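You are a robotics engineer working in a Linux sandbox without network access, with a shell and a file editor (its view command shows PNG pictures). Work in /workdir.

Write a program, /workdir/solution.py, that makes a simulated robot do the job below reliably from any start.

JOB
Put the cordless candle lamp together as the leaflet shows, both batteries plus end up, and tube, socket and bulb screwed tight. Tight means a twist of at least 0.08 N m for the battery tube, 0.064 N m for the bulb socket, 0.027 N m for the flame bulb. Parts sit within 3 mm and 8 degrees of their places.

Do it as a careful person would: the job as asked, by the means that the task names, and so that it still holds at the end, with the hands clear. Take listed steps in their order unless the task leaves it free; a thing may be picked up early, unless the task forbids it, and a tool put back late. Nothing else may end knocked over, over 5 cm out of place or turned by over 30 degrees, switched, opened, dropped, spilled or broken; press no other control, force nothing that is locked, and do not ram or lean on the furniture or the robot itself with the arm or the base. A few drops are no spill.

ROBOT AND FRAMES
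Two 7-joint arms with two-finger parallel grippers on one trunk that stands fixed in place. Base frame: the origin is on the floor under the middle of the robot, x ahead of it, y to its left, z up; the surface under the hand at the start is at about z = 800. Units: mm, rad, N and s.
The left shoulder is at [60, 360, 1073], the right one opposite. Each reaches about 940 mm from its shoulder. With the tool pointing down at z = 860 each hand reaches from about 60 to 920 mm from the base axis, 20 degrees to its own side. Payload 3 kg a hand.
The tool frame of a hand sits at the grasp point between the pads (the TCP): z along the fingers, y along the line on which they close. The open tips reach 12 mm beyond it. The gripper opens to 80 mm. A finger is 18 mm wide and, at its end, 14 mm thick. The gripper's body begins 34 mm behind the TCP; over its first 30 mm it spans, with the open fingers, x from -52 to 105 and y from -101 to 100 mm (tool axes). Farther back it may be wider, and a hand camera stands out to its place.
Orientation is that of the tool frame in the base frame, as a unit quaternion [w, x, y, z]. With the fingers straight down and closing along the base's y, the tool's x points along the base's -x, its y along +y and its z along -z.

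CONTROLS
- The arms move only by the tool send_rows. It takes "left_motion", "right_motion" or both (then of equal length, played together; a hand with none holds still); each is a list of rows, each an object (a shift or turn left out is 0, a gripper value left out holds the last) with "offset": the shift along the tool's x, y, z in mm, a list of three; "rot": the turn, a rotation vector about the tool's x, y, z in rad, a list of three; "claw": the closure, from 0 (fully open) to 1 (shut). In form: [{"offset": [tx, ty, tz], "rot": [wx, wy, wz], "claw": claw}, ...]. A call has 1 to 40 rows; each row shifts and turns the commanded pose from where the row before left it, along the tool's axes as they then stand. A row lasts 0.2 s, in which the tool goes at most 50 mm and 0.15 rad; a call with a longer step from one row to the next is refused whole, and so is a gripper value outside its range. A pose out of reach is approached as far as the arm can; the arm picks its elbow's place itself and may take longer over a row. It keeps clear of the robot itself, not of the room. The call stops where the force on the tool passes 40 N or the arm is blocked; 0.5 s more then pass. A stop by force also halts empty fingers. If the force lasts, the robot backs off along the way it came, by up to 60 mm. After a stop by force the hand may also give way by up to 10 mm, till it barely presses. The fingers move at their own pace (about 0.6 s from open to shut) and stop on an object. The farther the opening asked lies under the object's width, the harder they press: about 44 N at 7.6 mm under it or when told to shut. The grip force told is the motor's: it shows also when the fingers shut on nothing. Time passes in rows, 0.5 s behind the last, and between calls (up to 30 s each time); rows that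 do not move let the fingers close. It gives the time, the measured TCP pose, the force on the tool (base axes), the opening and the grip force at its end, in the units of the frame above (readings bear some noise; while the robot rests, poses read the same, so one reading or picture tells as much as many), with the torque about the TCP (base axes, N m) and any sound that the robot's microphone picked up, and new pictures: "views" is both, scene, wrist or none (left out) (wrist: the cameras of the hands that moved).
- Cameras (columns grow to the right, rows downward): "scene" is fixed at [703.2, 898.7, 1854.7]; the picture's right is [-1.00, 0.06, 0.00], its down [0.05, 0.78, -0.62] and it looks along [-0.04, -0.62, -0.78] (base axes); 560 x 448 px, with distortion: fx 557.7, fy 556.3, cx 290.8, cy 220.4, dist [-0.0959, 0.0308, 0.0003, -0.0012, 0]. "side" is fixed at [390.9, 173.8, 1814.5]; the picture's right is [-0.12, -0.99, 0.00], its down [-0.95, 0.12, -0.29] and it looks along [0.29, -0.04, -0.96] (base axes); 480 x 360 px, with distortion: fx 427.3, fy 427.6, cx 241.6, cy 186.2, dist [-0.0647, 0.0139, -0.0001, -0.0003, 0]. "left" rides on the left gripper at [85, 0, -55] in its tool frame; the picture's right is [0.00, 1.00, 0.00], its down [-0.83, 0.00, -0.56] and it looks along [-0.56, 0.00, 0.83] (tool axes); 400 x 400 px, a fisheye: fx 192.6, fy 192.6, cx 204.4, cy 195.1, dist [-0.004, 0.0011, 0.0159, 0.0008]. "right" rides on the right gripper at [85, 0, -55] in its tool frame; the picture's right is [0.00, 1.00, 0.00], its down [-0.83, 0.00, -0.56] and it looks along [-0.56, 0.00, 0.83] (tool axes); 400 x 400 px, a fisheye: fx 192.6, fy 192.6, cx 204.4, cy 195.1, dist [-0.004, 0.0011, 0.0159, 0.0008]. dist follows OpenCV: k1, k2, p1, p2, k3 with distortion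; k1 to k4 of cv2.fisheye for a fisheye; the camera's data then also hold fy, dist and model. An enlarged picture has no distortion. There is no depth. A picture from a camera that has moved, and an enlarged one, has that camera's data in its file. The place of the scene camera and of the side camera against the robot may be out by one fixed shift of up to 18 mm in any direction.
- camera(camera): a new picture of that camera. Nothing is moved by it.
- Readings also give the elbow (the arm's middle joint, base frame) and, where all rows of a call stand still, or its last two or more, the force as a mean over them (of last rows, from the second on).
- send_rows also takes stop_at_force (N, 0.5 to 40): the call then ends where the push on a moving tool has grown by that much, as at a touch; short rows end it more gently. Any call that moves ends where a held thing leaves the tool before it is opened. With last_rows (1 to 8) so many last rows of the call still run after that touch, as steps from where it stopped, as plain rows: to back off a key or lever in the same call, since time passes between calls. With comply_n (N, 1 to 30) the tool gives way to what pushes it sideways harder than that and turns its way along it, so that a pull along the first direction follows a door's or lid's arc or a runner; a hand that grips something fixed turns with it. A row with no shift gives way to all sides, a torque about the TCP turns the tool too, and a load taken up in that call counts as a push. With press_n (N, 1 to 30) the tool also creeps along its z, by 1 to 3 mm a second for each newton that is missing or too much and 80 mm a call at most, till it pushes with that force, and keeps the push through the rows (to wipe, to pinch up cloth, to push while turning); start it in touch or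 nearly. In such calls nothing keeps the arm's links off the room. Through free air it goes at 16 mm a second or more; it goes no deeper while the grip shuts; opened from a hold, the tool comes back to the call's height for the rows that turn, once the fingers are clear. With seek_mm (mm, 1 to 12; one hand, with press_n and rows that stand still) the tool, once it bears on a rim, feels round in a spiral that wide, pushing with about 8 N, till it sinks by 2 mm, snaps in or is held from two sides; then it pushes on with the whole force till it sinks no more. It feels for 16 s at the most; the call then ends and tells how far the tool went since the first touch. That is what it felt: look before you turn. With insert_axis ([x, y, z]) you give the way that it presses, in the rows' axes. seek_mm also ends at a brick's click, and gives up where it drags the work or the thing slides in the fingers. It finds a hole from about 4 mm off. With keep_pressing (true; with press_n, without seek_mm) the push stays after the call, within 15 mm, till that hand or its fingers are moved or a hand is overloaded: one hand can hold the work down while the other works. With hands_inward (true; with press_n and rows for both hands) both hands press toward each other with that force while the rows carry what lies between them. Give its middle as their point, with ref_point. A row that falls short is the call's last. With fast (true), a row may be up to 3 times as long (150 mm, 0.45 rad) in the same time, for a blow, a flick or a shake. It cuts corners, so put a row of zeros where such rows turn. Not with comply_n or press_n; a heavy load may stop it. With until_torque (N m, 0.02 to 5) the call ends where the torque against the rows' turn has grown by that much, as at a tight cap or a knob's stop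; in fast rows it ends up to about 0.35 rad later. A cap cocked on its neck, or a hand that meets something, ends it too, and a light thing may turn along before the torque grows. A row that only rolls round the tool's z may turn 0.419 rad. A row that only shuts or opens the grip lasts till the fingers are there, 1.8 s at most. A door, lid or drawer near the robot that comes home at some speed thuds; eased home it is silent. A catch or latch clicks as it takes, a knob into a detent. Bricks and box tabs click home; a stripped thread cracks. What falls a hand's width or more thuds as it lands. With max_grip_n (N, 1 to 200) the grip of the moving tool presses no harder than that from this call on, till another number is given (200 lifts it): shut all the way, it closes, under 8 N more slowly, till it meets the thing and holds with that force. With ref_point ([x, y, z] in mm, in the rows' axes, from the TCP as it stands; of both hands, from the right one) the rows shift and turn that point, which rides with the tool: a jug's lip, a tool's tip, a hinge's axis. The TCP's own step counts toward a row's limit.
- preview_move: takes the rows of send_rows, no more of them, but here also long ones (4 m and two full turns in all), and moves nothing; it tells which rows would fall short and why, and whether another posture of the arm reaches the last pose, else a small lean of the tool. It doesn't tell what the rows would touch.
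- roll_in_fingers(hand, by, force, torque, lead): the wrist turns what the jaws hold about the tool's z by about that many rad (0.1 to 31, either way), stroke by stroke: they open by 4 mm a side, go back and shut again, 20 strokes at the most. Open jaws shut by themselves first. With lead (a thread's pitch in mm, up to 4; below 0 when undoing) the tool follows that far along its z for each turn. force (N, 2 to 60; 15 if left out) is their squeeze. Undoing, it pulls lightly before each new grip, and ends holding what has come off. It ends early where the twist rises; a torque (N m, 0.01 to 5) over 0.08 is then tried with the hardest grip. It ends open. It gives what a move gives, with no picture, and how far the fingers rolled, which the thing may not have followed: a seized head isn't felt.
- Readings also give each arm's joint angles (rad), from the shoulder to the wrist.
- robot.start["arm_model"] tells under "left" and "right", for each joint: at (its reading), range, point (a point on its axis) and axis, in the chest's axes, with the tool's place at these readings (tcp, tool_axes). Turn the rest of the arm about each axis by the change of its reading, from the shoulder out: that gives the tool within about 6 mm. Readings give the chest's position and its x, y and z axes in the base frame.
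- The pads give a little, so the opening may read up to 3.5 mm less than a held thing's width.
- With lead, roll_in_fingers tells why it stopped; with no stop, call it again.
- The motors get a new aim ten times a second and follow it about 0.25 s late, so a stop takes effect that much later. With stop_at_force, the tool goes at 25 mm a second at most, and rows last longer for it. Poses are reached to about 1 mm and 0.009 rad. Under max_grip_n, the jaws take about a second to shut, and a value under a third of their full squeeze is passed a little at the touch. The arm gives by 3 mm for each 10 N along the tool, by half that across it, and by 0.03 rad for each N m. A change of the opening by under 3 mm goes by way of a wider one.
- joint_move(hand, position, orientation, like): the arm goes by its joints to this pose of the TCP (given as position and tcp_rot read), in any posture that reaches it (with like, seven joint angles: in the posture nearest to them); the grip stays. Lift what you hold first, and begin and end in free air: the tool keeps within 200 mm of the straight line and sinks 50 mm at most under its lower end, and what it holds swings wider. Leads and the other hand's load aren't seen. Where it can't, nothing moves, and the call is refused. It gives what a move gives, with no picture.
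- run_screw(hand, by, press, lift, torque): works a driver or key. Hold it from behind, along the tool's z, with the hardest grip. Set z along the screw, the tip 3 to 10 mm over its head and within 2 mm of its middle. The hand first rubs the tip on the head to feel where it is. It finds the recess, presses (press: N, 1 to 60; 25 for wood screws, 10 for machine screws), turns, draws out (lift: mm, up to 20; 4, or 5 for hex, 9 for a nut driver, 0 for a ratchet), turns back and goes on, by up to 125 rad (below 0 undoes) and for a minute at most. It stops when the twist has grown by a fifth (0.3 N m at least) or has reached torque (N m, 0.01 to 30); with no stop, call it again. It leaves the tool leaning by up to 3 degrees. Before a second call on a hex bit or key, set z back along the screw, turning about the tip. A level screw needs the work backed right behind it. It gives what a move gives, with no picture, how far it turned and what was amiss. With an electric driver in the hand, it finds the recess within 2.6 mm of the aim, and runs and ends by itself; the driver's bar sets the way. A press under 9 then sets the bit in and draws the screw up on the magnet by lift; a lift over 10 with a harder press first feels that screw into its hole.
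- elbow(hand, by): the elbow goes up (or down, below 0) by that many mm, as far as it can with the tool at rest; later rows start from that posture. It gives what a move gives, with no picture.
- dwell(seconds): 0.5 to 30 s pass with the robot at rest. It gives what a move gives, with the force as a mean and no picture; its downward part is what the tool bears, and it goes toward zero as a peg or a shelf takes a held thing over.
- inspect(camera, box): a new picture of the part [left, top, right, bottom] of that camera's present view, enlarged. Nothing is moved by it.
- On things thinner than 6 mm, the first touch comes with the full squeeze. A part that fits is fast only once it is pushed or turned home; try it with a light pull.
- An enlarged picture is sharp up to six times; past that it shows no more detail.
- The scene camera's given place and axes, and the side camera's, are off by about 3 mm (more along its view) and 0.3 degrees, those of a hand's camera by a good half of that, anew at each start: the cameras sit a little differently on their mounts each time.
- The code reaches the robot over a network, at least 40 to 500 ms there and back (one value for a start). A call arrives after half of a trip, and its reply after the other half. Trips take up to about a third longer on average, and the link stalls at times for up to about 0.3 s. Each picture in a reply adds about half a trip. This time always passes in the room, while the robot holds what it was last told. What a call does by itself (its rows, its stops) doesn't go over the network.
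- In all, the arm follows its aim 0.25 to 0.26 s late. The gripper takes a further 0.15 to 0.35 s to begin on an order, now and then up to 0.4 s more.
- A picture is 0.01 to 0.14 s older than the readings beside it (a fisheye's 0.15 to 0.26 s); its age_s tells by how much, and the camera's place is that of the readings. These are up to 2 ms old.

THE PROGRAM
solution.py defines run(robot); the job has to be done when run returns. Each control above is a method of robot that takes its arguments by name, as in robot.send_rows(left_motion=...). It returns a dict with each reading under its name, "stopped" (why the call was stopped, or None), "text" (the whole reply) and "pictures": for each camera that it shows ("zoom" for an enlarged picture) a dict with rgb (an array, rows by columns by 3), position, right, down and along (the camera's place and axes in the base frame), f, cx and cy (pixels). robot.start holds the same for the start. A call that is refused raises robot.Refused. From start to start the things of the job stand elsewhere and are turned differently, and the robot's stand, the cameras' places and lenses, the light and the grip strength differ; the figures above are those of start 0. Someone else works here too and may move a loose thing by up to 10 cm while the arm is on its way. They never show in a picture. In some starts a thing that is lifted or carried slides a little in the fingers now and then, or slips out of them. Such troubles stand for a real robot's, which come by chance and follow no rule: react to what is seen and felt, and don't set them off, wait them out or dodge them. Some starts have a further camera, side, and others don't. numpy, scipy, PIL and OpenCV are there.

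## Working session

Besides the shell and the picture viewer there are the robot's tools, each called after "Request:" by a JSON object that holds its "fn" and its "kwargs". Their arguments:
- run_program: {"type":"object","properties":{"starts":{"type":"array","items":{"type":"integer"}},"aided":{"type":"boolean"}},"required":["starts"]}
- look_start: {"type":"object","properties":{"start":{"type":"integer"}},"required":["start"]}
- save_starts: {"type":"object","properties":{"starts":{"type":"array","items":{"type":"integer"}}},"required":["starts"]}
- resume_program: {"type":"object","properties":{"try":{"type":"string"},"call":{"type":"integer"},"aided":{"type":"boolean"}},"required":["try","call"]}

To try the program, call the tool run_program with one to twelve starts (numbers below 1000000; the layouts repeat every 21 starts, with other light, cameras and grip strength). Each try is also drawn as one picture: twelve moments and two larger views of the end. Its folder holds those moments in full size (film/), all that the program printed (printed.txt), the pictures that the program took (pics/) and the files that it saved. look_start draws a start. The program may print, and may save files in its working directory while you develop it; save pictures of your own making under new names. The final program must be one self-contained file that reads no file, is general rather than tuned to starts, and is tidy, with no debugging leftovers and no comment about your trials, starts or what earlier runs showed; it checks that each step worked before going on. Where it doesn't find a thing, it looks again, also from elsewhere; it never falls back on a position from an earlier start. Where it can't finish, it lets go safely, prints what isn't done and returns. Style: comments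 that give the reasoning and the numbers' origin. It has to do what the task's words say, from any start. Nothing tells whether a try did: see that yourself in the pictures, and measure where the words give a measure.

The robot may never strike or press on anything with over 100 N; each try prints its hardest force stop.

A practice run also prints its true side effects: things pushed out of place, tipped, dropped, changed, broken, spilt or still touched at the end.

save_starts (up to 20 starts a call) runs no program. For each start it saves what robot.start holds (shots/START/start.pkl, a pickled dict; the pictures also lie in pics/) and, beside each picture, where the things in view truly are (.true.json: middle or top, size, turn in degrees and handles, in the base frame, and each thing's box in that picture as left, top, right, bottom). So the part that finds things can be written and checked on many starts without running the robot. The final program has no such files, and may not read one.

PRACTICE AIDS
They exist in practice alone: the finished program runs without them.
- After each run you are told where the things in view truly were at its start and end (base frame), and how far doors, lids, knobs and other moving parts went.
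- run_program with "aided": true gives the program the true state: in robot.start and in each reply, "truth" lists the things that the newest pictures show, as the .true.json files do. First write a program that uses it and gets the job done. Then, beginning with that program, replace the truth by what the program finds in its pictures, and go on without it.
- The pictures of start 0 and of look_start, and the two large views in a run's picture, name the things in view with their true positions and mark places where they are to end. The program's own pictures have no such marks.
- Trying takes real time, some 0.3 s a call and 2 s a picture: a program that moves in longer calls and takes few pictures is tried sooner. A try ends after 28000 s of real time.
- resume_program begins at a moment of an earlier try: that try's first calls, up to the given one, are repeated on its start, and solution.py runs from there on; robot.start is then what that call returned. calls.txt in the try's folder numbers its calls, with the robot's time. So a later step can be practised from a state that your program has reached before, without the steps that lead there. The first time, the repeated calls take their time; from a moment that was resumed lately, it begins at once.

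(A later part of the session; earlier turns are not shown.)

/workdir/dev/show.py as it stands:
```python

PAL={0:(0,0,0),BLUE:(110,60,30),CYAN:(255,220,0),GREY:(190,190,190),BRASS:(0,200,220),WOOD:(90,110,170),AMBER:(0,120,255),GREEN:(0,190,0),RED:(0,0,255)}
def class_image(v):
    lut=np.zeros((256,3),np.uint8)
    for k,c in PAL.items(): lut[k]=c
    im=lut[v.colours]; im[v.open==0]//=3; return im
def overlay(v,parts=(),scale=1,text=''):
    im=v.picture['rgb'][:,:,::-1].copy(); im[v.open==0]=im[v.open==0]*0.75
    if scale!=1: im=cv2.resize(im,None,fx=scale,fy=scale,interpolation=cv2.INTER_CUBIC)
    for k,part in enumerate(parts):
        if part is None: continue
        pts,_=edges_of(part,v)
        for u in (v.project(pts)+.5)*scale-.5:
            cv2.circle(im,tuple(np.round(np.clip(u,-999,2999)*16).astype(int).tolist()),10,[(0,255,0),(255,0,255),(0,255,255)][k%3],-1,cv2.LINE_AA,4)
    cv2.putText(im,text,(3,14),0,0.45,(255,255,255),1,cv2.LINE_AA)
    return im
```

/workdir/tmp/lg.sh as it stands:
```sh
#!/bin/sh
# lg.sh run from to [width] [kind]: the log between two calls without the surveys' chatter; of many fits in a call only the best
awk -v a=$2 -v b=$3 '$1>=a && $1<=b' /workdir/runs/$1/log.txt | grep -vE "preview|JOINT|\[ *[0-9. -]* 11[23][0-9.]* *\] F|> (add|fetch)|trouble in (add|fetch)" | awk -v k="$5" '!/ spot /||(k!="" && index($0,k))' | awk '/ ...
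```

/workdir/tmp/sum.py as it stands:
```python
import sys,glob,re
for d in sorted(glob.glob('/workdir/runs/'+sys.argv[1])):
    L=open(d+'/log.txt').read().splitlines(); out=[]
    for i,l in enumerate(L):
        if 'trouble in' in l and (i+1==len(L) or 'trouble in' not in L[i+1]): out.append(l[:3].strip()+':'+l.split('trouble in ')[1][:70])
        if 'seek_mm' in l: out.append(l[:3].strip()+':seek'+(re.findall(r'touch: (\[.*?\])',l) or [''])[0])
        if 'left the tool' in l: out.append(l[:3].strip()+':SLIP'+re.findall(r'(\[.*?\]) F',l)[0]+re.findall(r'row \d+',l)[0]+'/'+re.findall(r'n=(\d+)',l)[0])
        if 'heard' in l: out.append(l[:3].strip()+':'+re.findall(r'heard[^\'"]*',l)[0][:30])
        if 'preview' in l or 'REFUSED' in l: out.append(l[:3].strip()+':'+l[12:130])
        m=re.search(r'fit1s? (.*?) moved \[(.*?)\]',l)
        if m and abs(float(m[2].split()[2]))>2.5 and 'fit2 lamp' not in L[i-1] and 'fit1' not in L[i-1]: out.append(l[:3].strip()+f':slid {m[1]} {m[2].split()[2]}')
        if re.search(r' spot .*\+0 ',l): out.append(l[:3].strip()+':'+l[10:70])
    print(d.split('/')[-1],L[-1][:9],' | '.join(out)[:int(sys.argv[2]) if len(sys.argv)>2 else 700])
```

Request:
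{"fn": "run_program", "kwargs": {"starts": [200,201,202,203,204,205,206,207,208,209,210,211], "aided": true}}

```text
start 200: the program ran to its end; ended at 457 s after 226 calls; force stops 0; side effects: none; picture: runs/045_start200/film.png
truly, at the start (base frame, mm): weighted lamp foot middle [696.0, -88.0, 820.0], turned -36.0 degrees; battery middle [824.0, -157.0, 825.0], turned 7.0 degrees; battery middle [583.0, -305.0, 825.0], turned 156.0 degrees; candle sleeve middle [775.0, -271.0, 848.0], turned -120.0 degrees; holly ring middle [599.0, 59.0, 808.0], turned -165.0 degrees; battery tube middle [867.0, -41.0, 860.0], turned 4.0 degrees; bulb socket middle [566.0, -17.0, 811.0], turned 25.0 degrees; flame bulb middle [583.0, -385.0, 829.0], turned -10.0 degrees; drilled parts block middle [680.0, -300.0, 810.0], turned -90.0 degrees; leaflet middle [833.0, 229.0, 933.0], turned -91.0 degrees
truly, at the end (base frame, mm): weighted lamp foot middle [697.0, -80.0, 820.0], turned -49.0 degrees; battery middle [697.0, -80.0, 923.0], turned 38.0 degrees; battery middle [697.0, -80.0, 873.0], turned 155.0 degrees; candle sleeve middle [697.0, -80.0, 892.0], turned -121.0 degrees; holly ring middle [697.0, -80.0, 852.0], turned 163.0 degrees; battery tube middle [697.0, -80.0, 890.0], turned 32.0 degrees; bulb socket middle [697.0, -80.0, 954.0], turned -4.0 degrees; flame bulb middle [697.0, -80.0, 984.0], turned 4.0 degrees; tissue box middle [729.0, 601.0, 836.0], turned -72.0 degrees; drilled parts block middle [680.0, -300.0, 810.0], turned -90.0 degrees
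truly, parts that move: top wrapping sideboard drawer slides from 0 (shut) to 308 (open) mm: 0 at the start, 0 to 0 on the way, 0 at the end; right wrapping sideboard door turns from 0 (shut) to 108 (open) degrees: 0 at the start, 0 to 0 on the way, 0 at the end
The lamp is together.
robot time 457 s, calls 226, real 656 s

start 201: the program ran to its end; ended at 759 s after 348 calls; force stops 0; side effects: none; picture: runs/045_start201/film.png
truly, at the start (base frame, mm): weighted lamp foot middle [835.0, -158.0, 820.0], turned 31.0 degrees; battery middle [871.0, -306.0, 825.0], turned 73.0 degrees; battery middle [668.0, -86.0, 825.0], turned -111.0 degrees; candle sleeve middle [659.0, -172.0, 848.0], turned 111.0 degrees; holly ring middle [624.0, 236.0, 808.0], turned -113.0 degrees; battery tube middle [791.0, -318.0, 860.0], turned 143.0 degrees; bulb socket middle [625.0, -80.0, 811.0], turned -124.0 degrees; flame bulb middle [828.0, -386.0, 829.0], turned -48.0 degrees; drilled parts block middle [680.0, -350.0, 810.0], turned -90.0 degrees; leaflet middle [827.0, 142.0, 933.0], turned -90.0 degrees; top wrapping sideboard drawer middle [674.0, 200.0, 630.0], slid to 0.0 (shut 0.0, open 308.0)
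truly, at the end (base frame, mm): weighted lamp foot middle [625.0, 122.0, 820.0], turned 83.0 degrees; battery middle [624.0, 121.0, 923.0], turned 177.0 degrees; battery middle [624.0, 122.0, 873.0], turned -52.0 degrees; candle sleeve middle [625.0, 122.0, 892.0], turned 148.0 degrees; holly ring middle [624.0, 122.0, 852.0], turned -109.0 degrees; battery tube middle [625.0, 122.0, 890.0], turned -154.0 degrees; bulb socket middle [625.0, 122.0, 954.0], turned -95.0 degrees; flame bulb middle [625.0, 122.0, 984.0], turned 18.0 degrees; drilled parts block middle [680.0, -350.0, 810.0], turned -90.0 degrees; tissue box middle [729.0, 552.0, 836.0], turned -72.0 degrees
truly, parts that move: top wrapping sideboard drawer slides from 0 (shut) to 308 (open) mm: 0 at the start, 0 to 0 on the way, 0 at the end; middle wrapping sideboard drawer slides from 0 (shut) to 308 (open) mm: 0 at the start, 0 to 0 on the way, 0 at the end; right wrapping sideboard door turns from 0 (shut) to 108 (open) degrees: 0 at the start, 0 to 0 on the way, 0 at the end
Step 2, attempt 1: the foot is not where it was.
Step 2, attempt 2: the foot left the fingers.
Step 5, attempt 1: the candle sleeve left the fingers.
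Step 5, attempt 2: the candle sleeve does not sit as it should.
The lamp is together.
robot time 759 s, calls 348, real 1110 s

start 202: the program ran to its end; ended at 538 s after 238 calls; force stops 0; side effects: none; picture: runs/045_start202/film.png
truly, at the start (base frame, mm): weighted lamp foot middle [645.0, 251.0, 820.0], turned 180.0 degrees; battery middle [584.0, -101.0, 825.0], turned 178.0 degrees; battery middle [611.0, -183.0, 825.0], turned 96.0 degrees; candle sleeve middle [828.0, -231.0, 848.0], turned 73.0 degrees; holly ring middle [596.0, -12.0, 808.0], turned 45.0 degrees; battery tube middle [847.0, -111.0, 860.0], turned -126.0 degrees; bulb socket middle [726.0, 55.0, 811.0], turned -13.0 degrees; flame bulb middle [765.0, 2.0, 829.0], turned 157.0 degrees; drilled parts block middle [680.0, -200.0, 810.0], turned -90.0 degrees; leaflet middle [821.0, 299.0, 933.0], turned -90.0 degrees
truly, at the end (base frame, mm): weighted lamp foot middle [650.0, 250.0, 820.0], turned 173.0 degrees; battery middle [650.0, 250.0, 873.0], turned -166.0 degrees; battery middle [650.0, 250.0, 923.0], turned 45.0 degrees; candle sleeve middle [651.0, 249.0, 892.0], turned 160.0 degrees; holly ring middle [650.0, 250.0, 852.0], turned 71.0 degrees; battery tube middle [650.0, 250.0, 890.0], turned -75.0 degrees; bulb socket middle [650.0, 250.0, 954.0], turned 0.0 degrees; flame bulb middle [650.0, 250.0, 984.0], turned 40.0 degrees
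truly, parts that move: top wrapping sideboard drawer slides from 0 (shut) to 308 (open) mm: 0 at the start, 0 to 0 on the way, 0 at the end; right wrapping sideboard door turns from 0 (shut) to 108 (open) degrees: 0 at the start, 0 to 0 on the way, 0 at the end
The lamp is together.
robot time 538 s, calls 238, real 884 s

start 203: the program ran to its end; ended at 578 s after 243 calls; force stops 0; side effects: none; picture: runs/045_start203/film.png
truly, at the start (base frame, mm): weighted lamp foot middle [632.0, -52.0, 820.0], turned 160.0 degrees; battery middle [728.0, -1.0, 825.0], turned 158.0 degrees; battery middle [564.0, -235.0, 825.0], turned -168.0 degrees; candle sleeve middle [862.0, -145.0, 848.0], turned -100.0 degrees; holly ring middle [610.0, 115.0, 808.0], turned -120.0 degrees; battery tube middle [593.0, -293.0, 860.0], turned -145.0 degrees; bulb socket middle [644.0, 277.0, 811.0], turned 166.0 degrees; flame bulb middle [735.0, -115.0, 829.0], turned 40.0 degrees; drilled parts block middle [680.0, -300.0, 810.0], turned -90.0 degrees; leaflet middle [785.0, 237.0, 933.0], turned -91.0 degrees
truly, at the end (base frame, mm): weighted lamp foot middle [628.0, -8.0, 820.0], turned 118.0 degrees; battery middle [627.0, -8.0, 923.0], turned -68.0 degrees; battery middle [628.0, -8.0, 873.0], turned 171.0 degrees; candle sleeve middle [628.0, -9.0, 892.0], turned -81.0 degrees; holly ring middle [628.0, -8.0, 852.0], turned -108.0 degrees; battery tube middle [628.0, -8.0, 890.0], turned -157.0 degrees; bulb socket middle [628.0, -8.0, 954.0], turned 41.0 degrees; flame bulb middle [628.0, -8.0, 984.0], turned 17.0 degrees; tissue box middle [729.0, 601.0, 836.0], turned -72.0 degrees; drilled parts block middle [680.0, -300.0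, 810.0], turned -90.0 degrees
truly, parts that move: top wrapping sideboard drawer slides from 0 (shut) to 308 (open) mm: 0 at the start, 0 to 0 on the way, 0 at the end; right wrapping sideboard door turns from 0 (shut) to 108 (open) degrees: 0 at the start, 0 to 0 on the way, 0 at the end; middle wrapping sideboard drawer slides from 0 (shut) to 308 (open) mm: 0 at the start, 0 to 0 on the way, 0 at the end
The lamp is together.
robot time 578 s, calls 243, real 939 s

start 204: the program ran to its end; ended at 529 s after 261 calls; force stops 0; side effects: none; picture: runs/045_start204/film.png
truly, at the start (base frame, mm): weighted lamp foot middle [625.0, -90.0, 820.0], turned -174.0 degrees; battery middle [801.0, -314.0, 825.0], turned 17.0 degrees; battery middle [716.0, -61.0, 825.0], turned -36.0 degrees; candle sleeve middle [752.0, -337.0, 848.0], turned -174.0 degrees; holly ring middle [594.0, 164.0, 808.0], turned -160.0 degrees; battery tube middle [743.0, -198.0, 860.0], turned 55.0 degrees; bulb socket middle [668.0, 27.0, 811.0], turned -65.0 degrees; flame bulb middle [816.0, -457.0, 829.0], turned -58.0 degrees; drilled parts block middle [680.0, -350.0, 810.0], turned -90.0 degrees; leaflet middle [829.0, 180.0, 933.0], turned -90.0 degrees
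truly, at the end (base frame, mm): weighted lamp foot middle [627.0, -85.0, 820.0], turned 162.0 degrees; battery middle [628.0, -86.0, 923.0], turned 15.0 degrees; battery middle [628.0, -86.0, 873.0], turned -39.0 degrees; candle sleeve middle [628.0, -85.0, 892.0], turned 180.0 degrees; holly ring middle [627.0, -85.0, 852.0], turned 145.0 degrees; battery tube middle [627.0, -85.0, 890.0], turned 42.0 degrees; bulb socket middle [627.0, -85.0, 954.0], turned 82.0 degrees; flame bulb middle [627.0, -85.0, 984.0], turned -40.0 degrees; drilled parts block middle [680.0, -350.0, 810.0], turned -90.0 degrees; tissue box middle [729.0, 551.0, 836.0], turned -72.0 degrees
truly, parts that move: top wrapping sideboard drawer slides from 0 (shut) to 308 (open) mm: 0 at the start, 0 to 0 on the way, 0 at the end; middle wrapping sideboard drawer slides from 0 (shut) to 308 (open) mm: 0 at the start, 0 to 0 on the way, 0 at the end
Step 7, attempt 1: the bulb socket left the fingers.
The lamp is together.
robot time 529 s, calls 261, real 744 s

start 205: the program ran to its end; ended at 893 s after 366 calls; force stops 0; side effects: none; picture: runs/045_start205/film.png
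truly, at the start (base frame, mm): weighted lamp foot middle [608.0, 233.0, 820.0], turned 85.0 degrees; battery middle [632.0, -37.0, 825.0], turned -114.0 degrees; battery middle [830.0, -215.0, 825.0], turned 172.0 degrees; candle sleeve middle [809.0, -154.0, 848.0], turned -84.0 degrees; holly ring middle [614.0, 374.0, 808.0], turned 92.0 degrees; battery tube middle [602.0, -186.0, 860.0], turned -50.0 degrees; bulb socket middle [625.0, 28.0, 811.0], turned -50.0 degrees; flame bulb middle [567.0, -98.0, 829.0], turned 85.0 degrees; leaflet middle [785.0, 257.0, 933.0], turned -91.0 degrees; drilled parts block middle [680.0, -200.0, 810.0], turned -90.0 degrees; top wrapping sideboard drawer middle [674.0, 350.0, 630.0], slid to 0.0 (shut 0.0, open 308.0); tissue box middle [729.0, 701.0, 836.0], turned -72.0 degrees
truly, at the end (base frame, mm): weighted lamp foot middle [623.0, 134.0, 820.0], turned 99.0 degrees; battery middle [624.0, 134.0, 873.0], turned -102.0 degrees; battery middle [677.0, 141.0, 807.0], turned 0.0 degrees; candle sleeve middle [809.0, -154.0, 848.0], turned -84.0 degrees; holly ring middle [614.0, 374.0, 808.0], turned 92.0 degrees; battery tube middle [623.0, 134.0, 890.0], turned -23.0 degrees; bulb socket middle [625.0, 28.0, 811.0], turned -50.0 degrees; flame bulb middle [567.0, -98.0, 829.0], turned 85.0 degrees
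truly, parts that move: top wrapping sideboard drawer slides from 0 (shut) to 308 (open) mm: 0 at the start, 0 to 0 on the way, 0 at the end; right wrapping sideboard door turns from 0 (shut) to 108 (open) degrees: 0 at the start, 0 to 0 on the way, 0 at the end
Step 4, attempt 1: the battery left the fingers.
Step 4, attempt 2: the battery left the fingers.
Step 4, attempt 3: there is no way to bring the battery to the lamp.
Step 4, attempt 4: there is no way to bring the battery to the lamp.
Step 4, attempt 5: there is no way to bring the battery to the lamp.
Step 4, attempt 6: there is no way to bring the battery to the lamp.
Step 4, attempt 7: there is no way to bring the battery to the lamp.
Step 4, attempt 8: there is no way to bring the battery to the lamp.
Step 4, attempt 9: there is no way to bring the battery to the lamp.
Step 4, attempt 10: there is no way to bring the battery to the lamp.
Step 4, attempt 11: there is no way to bring the battery to the lamp.
Step 4, attempt 12: there is no way to bring the battery to the lamp.
Not done: battery, candle sleeve, holly ring, bulb socket, flame bulb.
robot time 893 s, calls 366, real 1490 s

start 206: the program ran to its end; ended at 572 s after 245 calls; force stops 0; side effects: none; picture: runs/045_start206/film.png
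truly, at the start (base frame, mm): weighted lamp foot middle [747.0, -34.0, 820.0], turned -28.0 degrees; battery middle [895.0, -55.0, 825.0], turned -39.0 degrees; battery middle [777.0, -217.0, 825.0], turned -74.0 degrees; candle sleeve middle [590.0, -208.0, 848.0], turned 5.0 degrees; holly ring middle [621.0, -68.0, 808.0], turned 23.0 degrees; battery tube middle [609.0, 105.0, 860.0], turned 60.0 degrees; bulb socket middle [686.0, 236.0, 811.0], turned 153.0 degrees; flame bulb middle [795.0, -258.0, 829.0], turned 160.0 degrees; drilled parts block middle [680.0, -250.0, 810.0], turned -90.0 degrees; leaflet middle [834.0, 265.0, 933.0], turned -90.0 degrees; top wrapping sideboard drawer middle [674.0, 300.0, 630.0], slid to 0.0 (shut 0.0, open 308.0)
truly, at the end (base frame, mm): weighted lamp foot middle [625.0, 19.0, 820.0], turned -38.0 degrees; battery middle [625.0, 19.0, 923.0], turned -17.0 degrees; battery middle [625.0, 20.0, 873.0], turned -88.0 degrees; candle sleeve middle [626.0, 19.0, 892.0], turned 12.0 degrees; holly ring middle [625.0, 20.0, 852.0], turned 17.0 degrees; battery tube middle [625.0, 19.0, 890.0], turned 55.0 degrees; bulb socket middle [625.0, 19.0, 954.0], turned 70.0 degrees; flame bulb middle [625.0, 19.0, 984.0], turned 176.0 degrees
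truly, parts that move: top wrapping sideboard drawer slides from 0 (shut) to 308 (open) mm: 0 at the start, 0 to 0 on the way, 0 at the end; right wrapping sideboard door turns from 0 (shut) to 108 (open) degrees: 0 at the start, 0 to 0 on the way, 0 at the end; middle wrapping sideboard drawer slides from 0 (shut) to 308 (open) mm: 0 at the start, 0 to 0 on the way, 0 at the end
The lamp is together.
robot time 572 s, calls 245, real 785 s

start 207: the program ran to its end; ended at 498 s after 243 calls; force stops 0; side effects: none; picture: runs/045_start207/film.png
truly, at the start (base frame, mm): weighted lamp foot middle [617.0, -105.0, 820.0], turned 34.0 degrees; battery middle [809.0, -402.0, 825.0], turned -114.0 degrees; battery middle [575.0, -310.0, 825.0], turned 150.0 degrees; candle sleeve middle [675.0, 4.0, 848.0], turned -47.0 degrees; holly ring middle [869.0, -97.0, 808.0], turned 103.0 degrees; battery tube middle [773.0, -95.0, 860.0], turned 73.0 degrees; bulb socket middle [668.0, 75.0, 811.0], turned -28.0 degrees; flame bulb middle [739.0, -41.0, 829.0], turned 89.0 degrees; leaflet middle [831.0, 215.0, 933.0], turned -92.0 degrees; drilled parts block middle [680.0, -300.0, 810.0], turned -90.0 degrees
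truly, at the end (base frame, mm): weighted lamp foot middle [609.0, -40.0, 820.0], turned 35.0 degrees; battery middle [609.0, -39.0, 873.0], turned -101.0 degrees; battery middle [609.0, -39.0, 923.0], turned 165.0 degrees; candle sleeve middle [608.0, -39.0, 892.0], turned -132.0 degrees; holly ring middle [609.0, -39.0, 852.0], turned 95.0 degrees; battery tube middle [609.0, -40.0, 890.0], turned 77.0 degrees; bulb socket middle [609.0, -40.0, 954.0], turned 16.0 degrees; flame bulb middle [609.0, -40.0, 984.0], turned -26.0 degrees; drilled parts block middle [680.0, -300.0, 810.0], turned -90.0 degrees; tissue box middle [729.0, 601.0, 836.0], turned -72.0 degrees
truly, parts that move: top wrapping sideboard drawer slides from 0 (shut) to 308 (open) mm: 0 at the start, 0 to 0 on the way, 0 at the end; right wrapping sideboard door turns from 0 (shut) to 108 (open) degrees: 0 at the start, 0 to 0 on the way, 0 at the end
The lamp is together.
robot time 498 s, calls 243, real 818 s

start 208: the program ran to its end; ended at 549 s after 240 calls; force stops 0; side effects: none; picture: runs/045_start208/film.png
truly, at the start (base frame, mm): weighted lamp foot middle [835.0, -227.0, 820.0], turned -74.0 degrees; battery middle [794.0, -75.0, 825.0], turned 39.0 degrees; battery middle [777.0, -9.0, 825.0], turned 3.0 degrees; candle sleeve middle [789.0, -131.0, 848.0], turned -124.0 degrees; holly ring middle [708.0, -19.0, 808.0], turned -80.0 degrees; battery tube middle [616.0, -171.0, 860.0], turned -101.0 degrees; bulb socket middle [606.0, 91.0, 811.0], turned 88.0 degrees; flame bulb middle [829.0, -345.0, 829.0], turned -124.0 degrees; drilled parts block middle [680.0, -250.0, 810.0], turned -90.0 degrees; leaflet middle [774.0, 249.0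, 933.0], turned -93.0 degrees
truly, at the end (base frame, mm): weighted lamp foot middle [793.0, -249.0, 820.0], turned -13.0 degrees; candle sleeve middle [793.0, -249.0, 892.0], turned -129.0 degrees; holly ring middle [794.0, -248.0, 852.0], turned -125.0 degrees; battery tube middle [793.0, -249.0, 890.0], turned -118.0 degrees; bulb socket middle [793.0, -249.0, 954.0], turned 121.0 degrees; flame bulb middle [793.0, -249.0, 984.0], turned -62.0 degrees; tissue box middle [729.0, 652.0, 836.0], turned -72.0 degrees
truly, parts that move: top wrapping sideboard drawer slides from 0 (shut) to 308 (open) mm: 0 at the start, 0 to 0 on the way, 0 at the end; right wrapping sideboard door turns from 0 (shut) to 108 (open) degrees: 0 at the start, 0 to 0 on the way, 0 at the end
The lamp is together.
robot time 548 s, calls 240, real 774 s

start 209: the program ran to its end; ended at 595 s after 251 calls; force stops 0; side effects: none; picture: runs/045_start209/film.png
truly, at the start (base frame, mm): weighted lamp foot middle [722.0, -141.0, 820.0], turned -90.0 degrees; battery middle [682.0, 54.0, 825.0], turned -143.0 degrees; battery middle [707.0, -47.0, 825.0], turned 166.0 degrees; candle sleeve middle [850.0, -265.0, 848.0], turned 150.0 degrees; holly ring middle [679.0, 158.0, 808.0], turned 72.0 degrees; battery tube middle [806.0, -345.0, 860.0], turned 58.0 degrees; bulb socket middle [603.0, 83.0, 811.0], turned -110.0 degrees; flame bulb middle [636.0, -153.0, 829.0], turned -12.0 degrees; leaflet middle [839.0, 170.0, 933.0], turned -90.0 degrees; drilled parts block middle [680.0, -350.0, 810.0], turned -90.0 degrees
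truly, at the end (base frame, mm): weighted lamp foot middle [726.0, -140.0, 820.0], turned -82.0 degrees; battery middle [725.0, -141.0, 873.0], turned -104.0 degrees; battery middle [725.0, -141.0, 923.0], turned 165.0 degrees; candle sleeve middle [726.0, -141.0, 892.0], turned -146.0 degrees; holly ring middle [725.0, -141.0, 852.0], turned 106.0 degrees; battery tube middle [726.0, -140.0, 890.0], turned 80.0 degrees; bulb socket middle [726.0, -140.0, 954.0], turned -125.0 degrees; flame bulb middle [726.0, -140.0, 984.0], turned 59.0 degrees; drilled parts block middle [680.0, -350.0, 810.0], turned -90.0 degrees; tissue box middle [729.0, 552.0, 836.0], turned -72.0 degrees
truly, parts that move: top wrapping sideboard drawer slides from 0 (shut) to 308 (open) mm: 0 at the start, 0 to 0 on the way, 0 at the end; middle wrapping sideboard drawer slides from 0 (shut) to 308 (open) mm: 0 at the start, 0 to 0 on the way, 0 at the end; right wrapping sideboard door turns from 0 (shut) to 108 (open) degrees: 0 at the start, 0 to 0 on the way, 0 at the end
Step 3, attempt 1: the battery left the fingers.
The lamp is together.
robot time 595 s, calls 251, real 769 s

start 210: the program ran to its end; ended at 554 s after 260 calls; force stops 0; side effects: none; picture: runs/045_start210/film.png
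truly, at the start (base frame, mm): weighted lamp foot middle [712.0, 7.0, 820.0], turned -61.0 degrees; battery middle [801.0, -183.0, 825.0], turned -78.0 degrees; battery middle [627.0, 112.0, 825.0], turned 124.0 degrees; candle sleeve middle [652.0, -123.0, 848.0], turned -138.0 degrees; holly ring middle [731.0, 353.0, 808.0], turned 167.0 degrees; battery tube middle [871.0, -24.0, 860.0], turned 111.0 degrees; bulb socket middle [633.0, 164.0, 811.0], turned 15.0 degrees; flame bulb middle [844.0, -326.0, 829.0], turned 154.0 degrees; drilled parts block middle [730.0, -250.0, 810.0], turned -90.0 degrees; leaflet middle [889.0, 270.0, 933.0], turned -90.0 degrees; tissue box middle [779.0, 651.0, 836.0], turned -72.0 degrees; top wrapping sideboard drawer middle [724.0, 300.0, 630.0], slid to 0.0 (shut 0.0, open 308.0)
truly, at the end (base frame, mm): weighted lamp foot middle [713.0, 11.0, 820.0], turned -63.0 degrees; battery middle [713.0, 10.0, 923.0], turned -17.0 degrees; battery middle [713.0, 11.0, 873.0], turned 107.0 degrees; candle sleeve middle [713.0, 11.0, 892.0], turned -128.0 degrees; holly ring middle [713.0, 12.0, 852.0], turned 106.0 degrees; battery tube middle [713.0, 11.0, 890.0], turned 26.0 degrees; bulb socket middle [713.0, 11.0, 954.0], turned -3.0 degrees; flame bulb middle [713.0, 11.0, 984.0], turned -177.0 degrees
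truly, parts that move: top wrapping sideboard drawer slides from 0 (shut) to 308 (open) mm: 0 at the start, 0 to 0 on the way, 0 at the end; middle wrapping sideboard drawer slides from 0 (shut) to 308 (open) mm: 0 at the start, 0 to 0 on the way, 0 at the end
Step 5, attempt 1: the candle sleeve left the fingers.
The lamp is together.
robot time 554 s, calls 260, real 763 s

start 211: the program ran to its end; ended at 670 s after 281 calls; force stops 0; side effects: none; picture: runs/045_start211/film.png
truly, at the start (base frame, mm): weighted lamp foot middle [852.0, -233.0, 820.0], turned -132.0 degrees; battery middle [687.0, 151.0, 825.0], turned 176.0 degrees; battery middle [735.0, -37.0, 825.0], turned -37.0 degrees; candle sleeve middle [911.0, -36.0, 848.0], turned -117.0 degrees; holly ring middle [662.0, 295.0, 808.0], turned -124.0 degrees; battery tube middle [820.0, -112.0, 860.0], turned 96.0 degrees; bulb socket middle [656.0, 21.0, 811.0], turned -112.0 degrees; flame bulb middle [774.0, -20.0, 829.0], turned -28.0 degrees; leaflet middle [839.0, 270.0, 933.0], turned -90.0 degrees; drilled parts block middle [680.0, -250.0, 810.0], turned -90.0 degrees
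truly, at the end (base frame, mm): weighted lamp foot middle [606.0, 189.0, 820.0], turned -22.0 degrees; battery middle [606.0, 189.0, 923.0], turned 61.0 degrees; candle sleeve middle [606.0, 189.0, 892.0], turned -39.0 degrees; holly ring middle [605.0, 189.0, 852.0], turned 158.0 degrees; battery tube middle [606.0, 189.0, 890.0], turned 56.0 degrees; bulb socket middle [606.0, 189.0, 954.0], turned -157.0 degrees; flame bulb middle [606.0, 189.0, 984.0], turned 25.0 degrees
truly, parts that move: top wrapping sideboard drawer slides from 0 (shut) to 308 (open) mm: 0 at the start, 0 to 0 on the way, 0 at the end; middle wrapping sideboard drawer slides from 0 (shut) to 308 (open) mm: 0 at the start, 0 to 0 on the way, 0 at the end; right wrapping sideboard door turns from 0 (shut) to 108 (open) degrees: 0 at the start, 0 to 0 on the way, 0 at the end
Step 2, attempt 1: the foot left the fingers.
The lamp is together.
robot time 670 s, calls 281, real 960 s
```

```bash
cd /workdir; python tmp/sum.py '045*' 330 | grep -v "^[^ ]* *[0-9]* *[0-9]* *$"; ls runs/045_start205 | grep state | tr '\n' ' '; grep -E "spot battery in" runs/045_start205/log.txt | sed -n '5,8p' | cut -c1-150; cat tmp/d4.py | head -12
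```

```text
045_start201 348   759 26:place_foot the foot is not where it was | 56:SLIP[ 779.5 -160.8 1004.5]row 9/30 | 56:place_foot the foot left the fingers | 180:SLIP[ 658.  -173.2 1044.9]row 7/25 | 180:add the candle sleeve left the fingers | 219:add the candle sleeve does not sit as it should | 280:seek[0.2, -1.1, -3.8]
045_start202 238   538 164:seek[-1.9, -0.3, 0.5]
045_start203 243   578 173:seek[1.1, 1.0, -3.5]
045_start204 261   529 131:slid holly ring -3.3 | 149:SLIP[665.5  26.3 995.9]row 9/22 | 149:add the bulb socket left the fingers
045_start205 366   893 107:SLIP[ 656.6   95.  1021.6]row 25/32 | 107:heard: thud | 107:add the battery left the fingers | 152:slid battery 6.7 | 159:seek[0.0, -3.0, -6.9] | 159:SLIP[615.6 133.4 969.5]row 2/2 | 159:add the battery left the fingers | 178:add there is no way to bring the battery to the lamp | 198:add there is no way to bring the battery 
045_start208 240   548 112:seek[0.0, -1.9, 0.4]
045_start209 251   595 70:SLIP[ 706.7  -47.7 1014.7]row 8/20 | 70:add the battery left the fingers | 160:slid holly ring -5.6
045_start210 260   554 117:SLIP[ 653.8 -123.8 1039. ]row 7/21 | 117:add the candle sleeve left the fingers
045_start211 281   670 32:SLIP[ 851.1 -234.9 1004.2]row 9/40 | 32:place_foot the foot left the fingers | 242:spot flame bulb in v50+0 0.59 [770.4 -21.5 800. ] [0.0, 0.0,
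state_126.pkl state_178.pkl state_198.pkl state_218.pkl state_238.pkl state_260.pkl state_281.pkl state_302.pkl state_322.pkl state_342.pkl state_36.pkl state_364.pkl state_78.pkl state_98.pkl 178   371 spot battery in v39+7 0.16 [677.7 121.1 800. ] [0.0, 0.0, 1.0] err [  0.7 -19.9  18. ] tilt 0/90
178   371 spot battery in v39+7 0.72 [677.1 114.9 807.1] [0.0, 1.0, 0.0] err [ 0.1 -1.1  0.1] tilt 90/90
198   424 spot battery in v47+7 -0.00 [615.6 339.4 800. ] [0.0, 0.0, 1.0] err [-61.4 198.4  18. ] tilt 0/90
198   424 spot battery in v47+7 0.67 [675.5 115.9 807.1] [0.04, 1.0, 0.0] err [-0.4 -0.1  0.1] tilt 90/90
exec(open('/workdir/tmp/lib.py').read())
d=rundir(sys.argv[1]); ims=[]
for n in sys.argv[3:]:
    v=load_view(d,int(n)); im=v.picture['rgb'][:,:,::-1].copy(); ims.append(cv2.resize(im,(400,400)))
tile(ims,'/workdir/tmp/a.png',int(sys.argv[2]))
```

```bash
cd /workdir; tmp/lg.sh 045_start205 126 160 175 | head -42; grep -E "spot candle sleeve in" runs/045_start201/log.txt | cut -c1-140
```

```text
126 240 > pick_up right battery cost 152 [713.22, -35.78, 813.2, 0.0, -0.0, 1.09] -> (battery, array([ 819.9, -248.2, 807.1]), array([-0.1, -1. , 0. ]))
130 280 . r n=20 {views: wrist} [713.5 -36.3 986.3] F [-0.5 -0.2 -1.1] w 33.9 
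131 282 . r n=9 [713.7 -36.4 840. ] F [-0.6 0.5 0.2] w 33.9 
132 282 #18 v33 fit2s battery moved [ 0.8 -1.7 0. ] s=0.53 like=0.84/1.00 err [-0.2 -0.3 0.1] tilt 90/90 local [-8.3 -0.4 33.3] -89.9
133 284 . r n=4 [714.1 -37.5 830.4] F [0.5 0.8 0.6] w 33.9 
134 287 . r n=10 {stop_at_force: 4.0} [714.1 -37.4 813.3] F [ 0.6 0.3 -0.1] w 33.9 
135 288 . r n=1 {max_grip_n: 30.0} [714. -37.5 813.3] F [-0.3 -0.4 -0.2] w 13.3 
135 288 > set_down right battery
137 295 . r n=28 [ 819.5 -258. 843. ] F [ 0. -0.8 -0.5] w 13.3 
138 296 . r n=4 [ 819.1 -257.1 828.7] F [ 0.1 -0.2 -0.1] w 13.3 
139 300 . r n=25 {stop_at_force: 4.0} [ 819.1 -257.3 812.7] F [-0.7 -0.8 -0.5] w 13.3 ["touch 19; the commanded pose now lies on the rows line, as far along as the tool got"]
140 302 . r n=1 {max_grip_n: 200} [ 819. -257.3 812.7] F [-0.5 0.5 0.5] w 33.1 
141 303 . r n=5 [ 818.3 -257.5 841.3] F [ 0.6 0.9 -0.7] w 33.1 
142 303 #19 v34 fit2s battery moved [ 0.4 -1.2 0. ] s=0.52 like=0.78/1.00 err [ 0.4 -0.2 0.1] tilt 90/90 local [-8.8 -0.8 34.3] -90.0
142 303 > pick_up right battery cost 31 [817.21, -276.2, 815.73, 0.35, -0.04, 1.46] -> None
144 308 . r n=14 {views: wrist} [ 817.6 -276.2 990. ] F [0.4 0.3 0.8] w 34.0 
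145 310 . r n=9 [ 816.7 -275.8 841.4] F [ 0.9 0.5 -0.3] w 34.0 
146 310 #20 v36 fit2s battery moved [0.1 0.1 0. ] s=0.50 like=0.25/1.00 err [ 0.5 -0. 0.1] tilt 90/90 local [-13.8 -0.4 41.6] -70.0
147 312 . r n=4 [ 817.5 -275.1 830.3] F [ 0.7 -0.5 -0.1] w 34.0 
148 314 . r n=9 {stop_at_force: 4.0} [ 817. -275.7 815.6] F [0.3 0.3 0. ] w 34.0 
149 316 . r n=1 {max_grip_n: 30.0} [ 816.8 -275.6 815.8] F [-0.8 0.6 0.3] w 12.6 
149 316 > insert right battery
151 324 . r n=37 [634.5 129.5 993.6] F [ 0.1 -0.2 -1.5] w 12.3 
152 324 #21 v37 fit1 battery moved [ 0. -0. 6.7] s=0.34 like=0.18/0.76 err [-7.1 2.3 7.8] tilt 0/7 local [-15.8 -0. 15. ] -69.9
152 324 #22 v37 fit1s battery moved [-2.3 0.8 3.2] s=0.43 like=0.15/0.76 err [-7.2 2.4 4.2] tilt 6/7 local [-19.8 -0. 13.9] -75.3
154 327 . r n=11 [634.3 130.1 988.8] F [0. 0.9 0.3] w 12.3 
155 327 #23 v38 fit1 battery moved [ 0. 0. -0.3] s=0.44 like=0.15/0.77 err [-7.4 1.9 2.9] tilt 0/13 local [-20.1 -0. 14. ] -75.3
155 327 #24 v38 fit1s battery moved [-0.6 0.2 -1.8] s=0.47 like=0.14/0.77 err [-7.4 1.9 1.4] tilt 2/13 local [-21.7 -0. 13.8] -77.0
155 327 #25 v38 fit2 lamp moved [-0.7 -0.5 0. ] s=0.49 like=0.90/0.63 err [ 0.2 -0.3 0. ] tilt 0/0 local [-185.8 1.2 36. ] -75.4
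156 329 . r n=5 [615.5 136.3 981.9] F [ 0.4 -0.2 0.1] w 12.3 
157 331 . r n=3 [615.7 136.3 976.7] F [ 0.1 -0.5 0.6] w 12.3 
158 332 . r n=10 {stop_at_force: 4.0} [615.6 136.5 976.7] F [-0.5 1.2 1.1] w 12.3 ["touch 3; the commanded pose now lies on the rows line, as far along as the tool got"]
159 345 . r n=2 {press_n: 6, seek_mm: 3} [615.6 133.4 969.5] F [-0.3 0.7 0.4] w 0.5 [the right tool went since the first touch: [0.0, -3.0, -6.9], stopped in row 2 (right hand
159 345 ! trouble in insert the battery left the fingers
159 345 > survey
 20    24 spot candle sleeve in v1+7 0.74 [ 658.1 -172.3  800. ] [0.0, 0.0, 1.0] err [-0.9 -0.3  0. ] tilt 0/0
 45    90 spot candle sleeve in v11+7 0.74 [ 658.2 -171.9  800. ] [0.0, 0.0, 1.0] err [-0.8  0.1  0. ] tilt 0/0
 74   161 spot candle sleeve in v21+7 0.77 [ 657.9 -172.2  800. ] [0.0, 0.0, 1.0] err [-1.1 -0.2  0. ] tilt 0/0
198   408 spot candle sleeve in v49+7 0.74 [ 658.5 -172.2  800. ] [0.0, 0.0, 1.0] err [-0.5  0.8  0. ] tilt 0/0
238   493 spot candle sleeve in v61+7 0.00
238   493 spot candle sleeve in v61+7 0.00
```

```bash
cd /workdir; ls; ls tmp | head -80; wc -l src/*.py tmp/final_v5.py solution.py; cat mk.sh
```

```text
dev
mk.sh
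mkdrop.sh
mkflip.sh
mkres.sh
mksab.sh
pics
runs
shots
solution.py
src
start0
tmp
a.png
b.png
cams.pkl
col.py
d1.py
d2.py
d3.py
d4.py
d5.py
e.py
e1.py
e2.py
e3.py
e4.py
e5.py
fake.py
final_v5.py
jit.txt
l_all.py
lay.py
lay2.py
layouts.pkl
lg.sh
lib.py
moved.py
o.txt
p1.txt
p2.txt
rand.txt
s1.py
scan.py
sheet.py
sheet0.png
sheet1.png
site21.pkl
site22.pkl
site23.pkl
site24.pkl
site25.pkl
site26.pkl
site27.pkl
site28.pkl
site29.pkl
site30.pkl
site31.pkl
site32.pkl
site33.pkl
site34.pkl
site35.pkl
site36.pkl
site37.pkl
site38.pkl
src_v1
src_v2
src_v3
src_v4
src_v5
st_pin.py
st_slip.py
st_spot.py
sub.py
sum.py
t2.py
t3.py
t_135.py
t_back.py
t_berry.py
t_blk.py
t_box.py
t_cal.py
t_case.py
t_find.py
t_flip.py
t_fs.py
t_inv.py
t_inv2.py
t_jit.py
t_leaf.py
t_leaf2.py
t_lie.py
   252 src/0_head.py
   304 src/1_vision.py
   187 src/2_room.py
   337 src/3_hand.py
   311 src/4_plan.py
   415 src/5_job.py
  1806 tmp/final_v5.py
  1903 solution.py
  5515 total
#!/bin/sh
cd /workdir
if [ "$1" = final ]; then cat src/[0-9]*.py > solution.py; else cat src/[0-9]*.py dev/show.py dev/debug.py > solution.py; fi
python -m py_compile solution.py && python -m pyflakes solution.py 2>/dev/null | head; rm -rf __pycache__
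```

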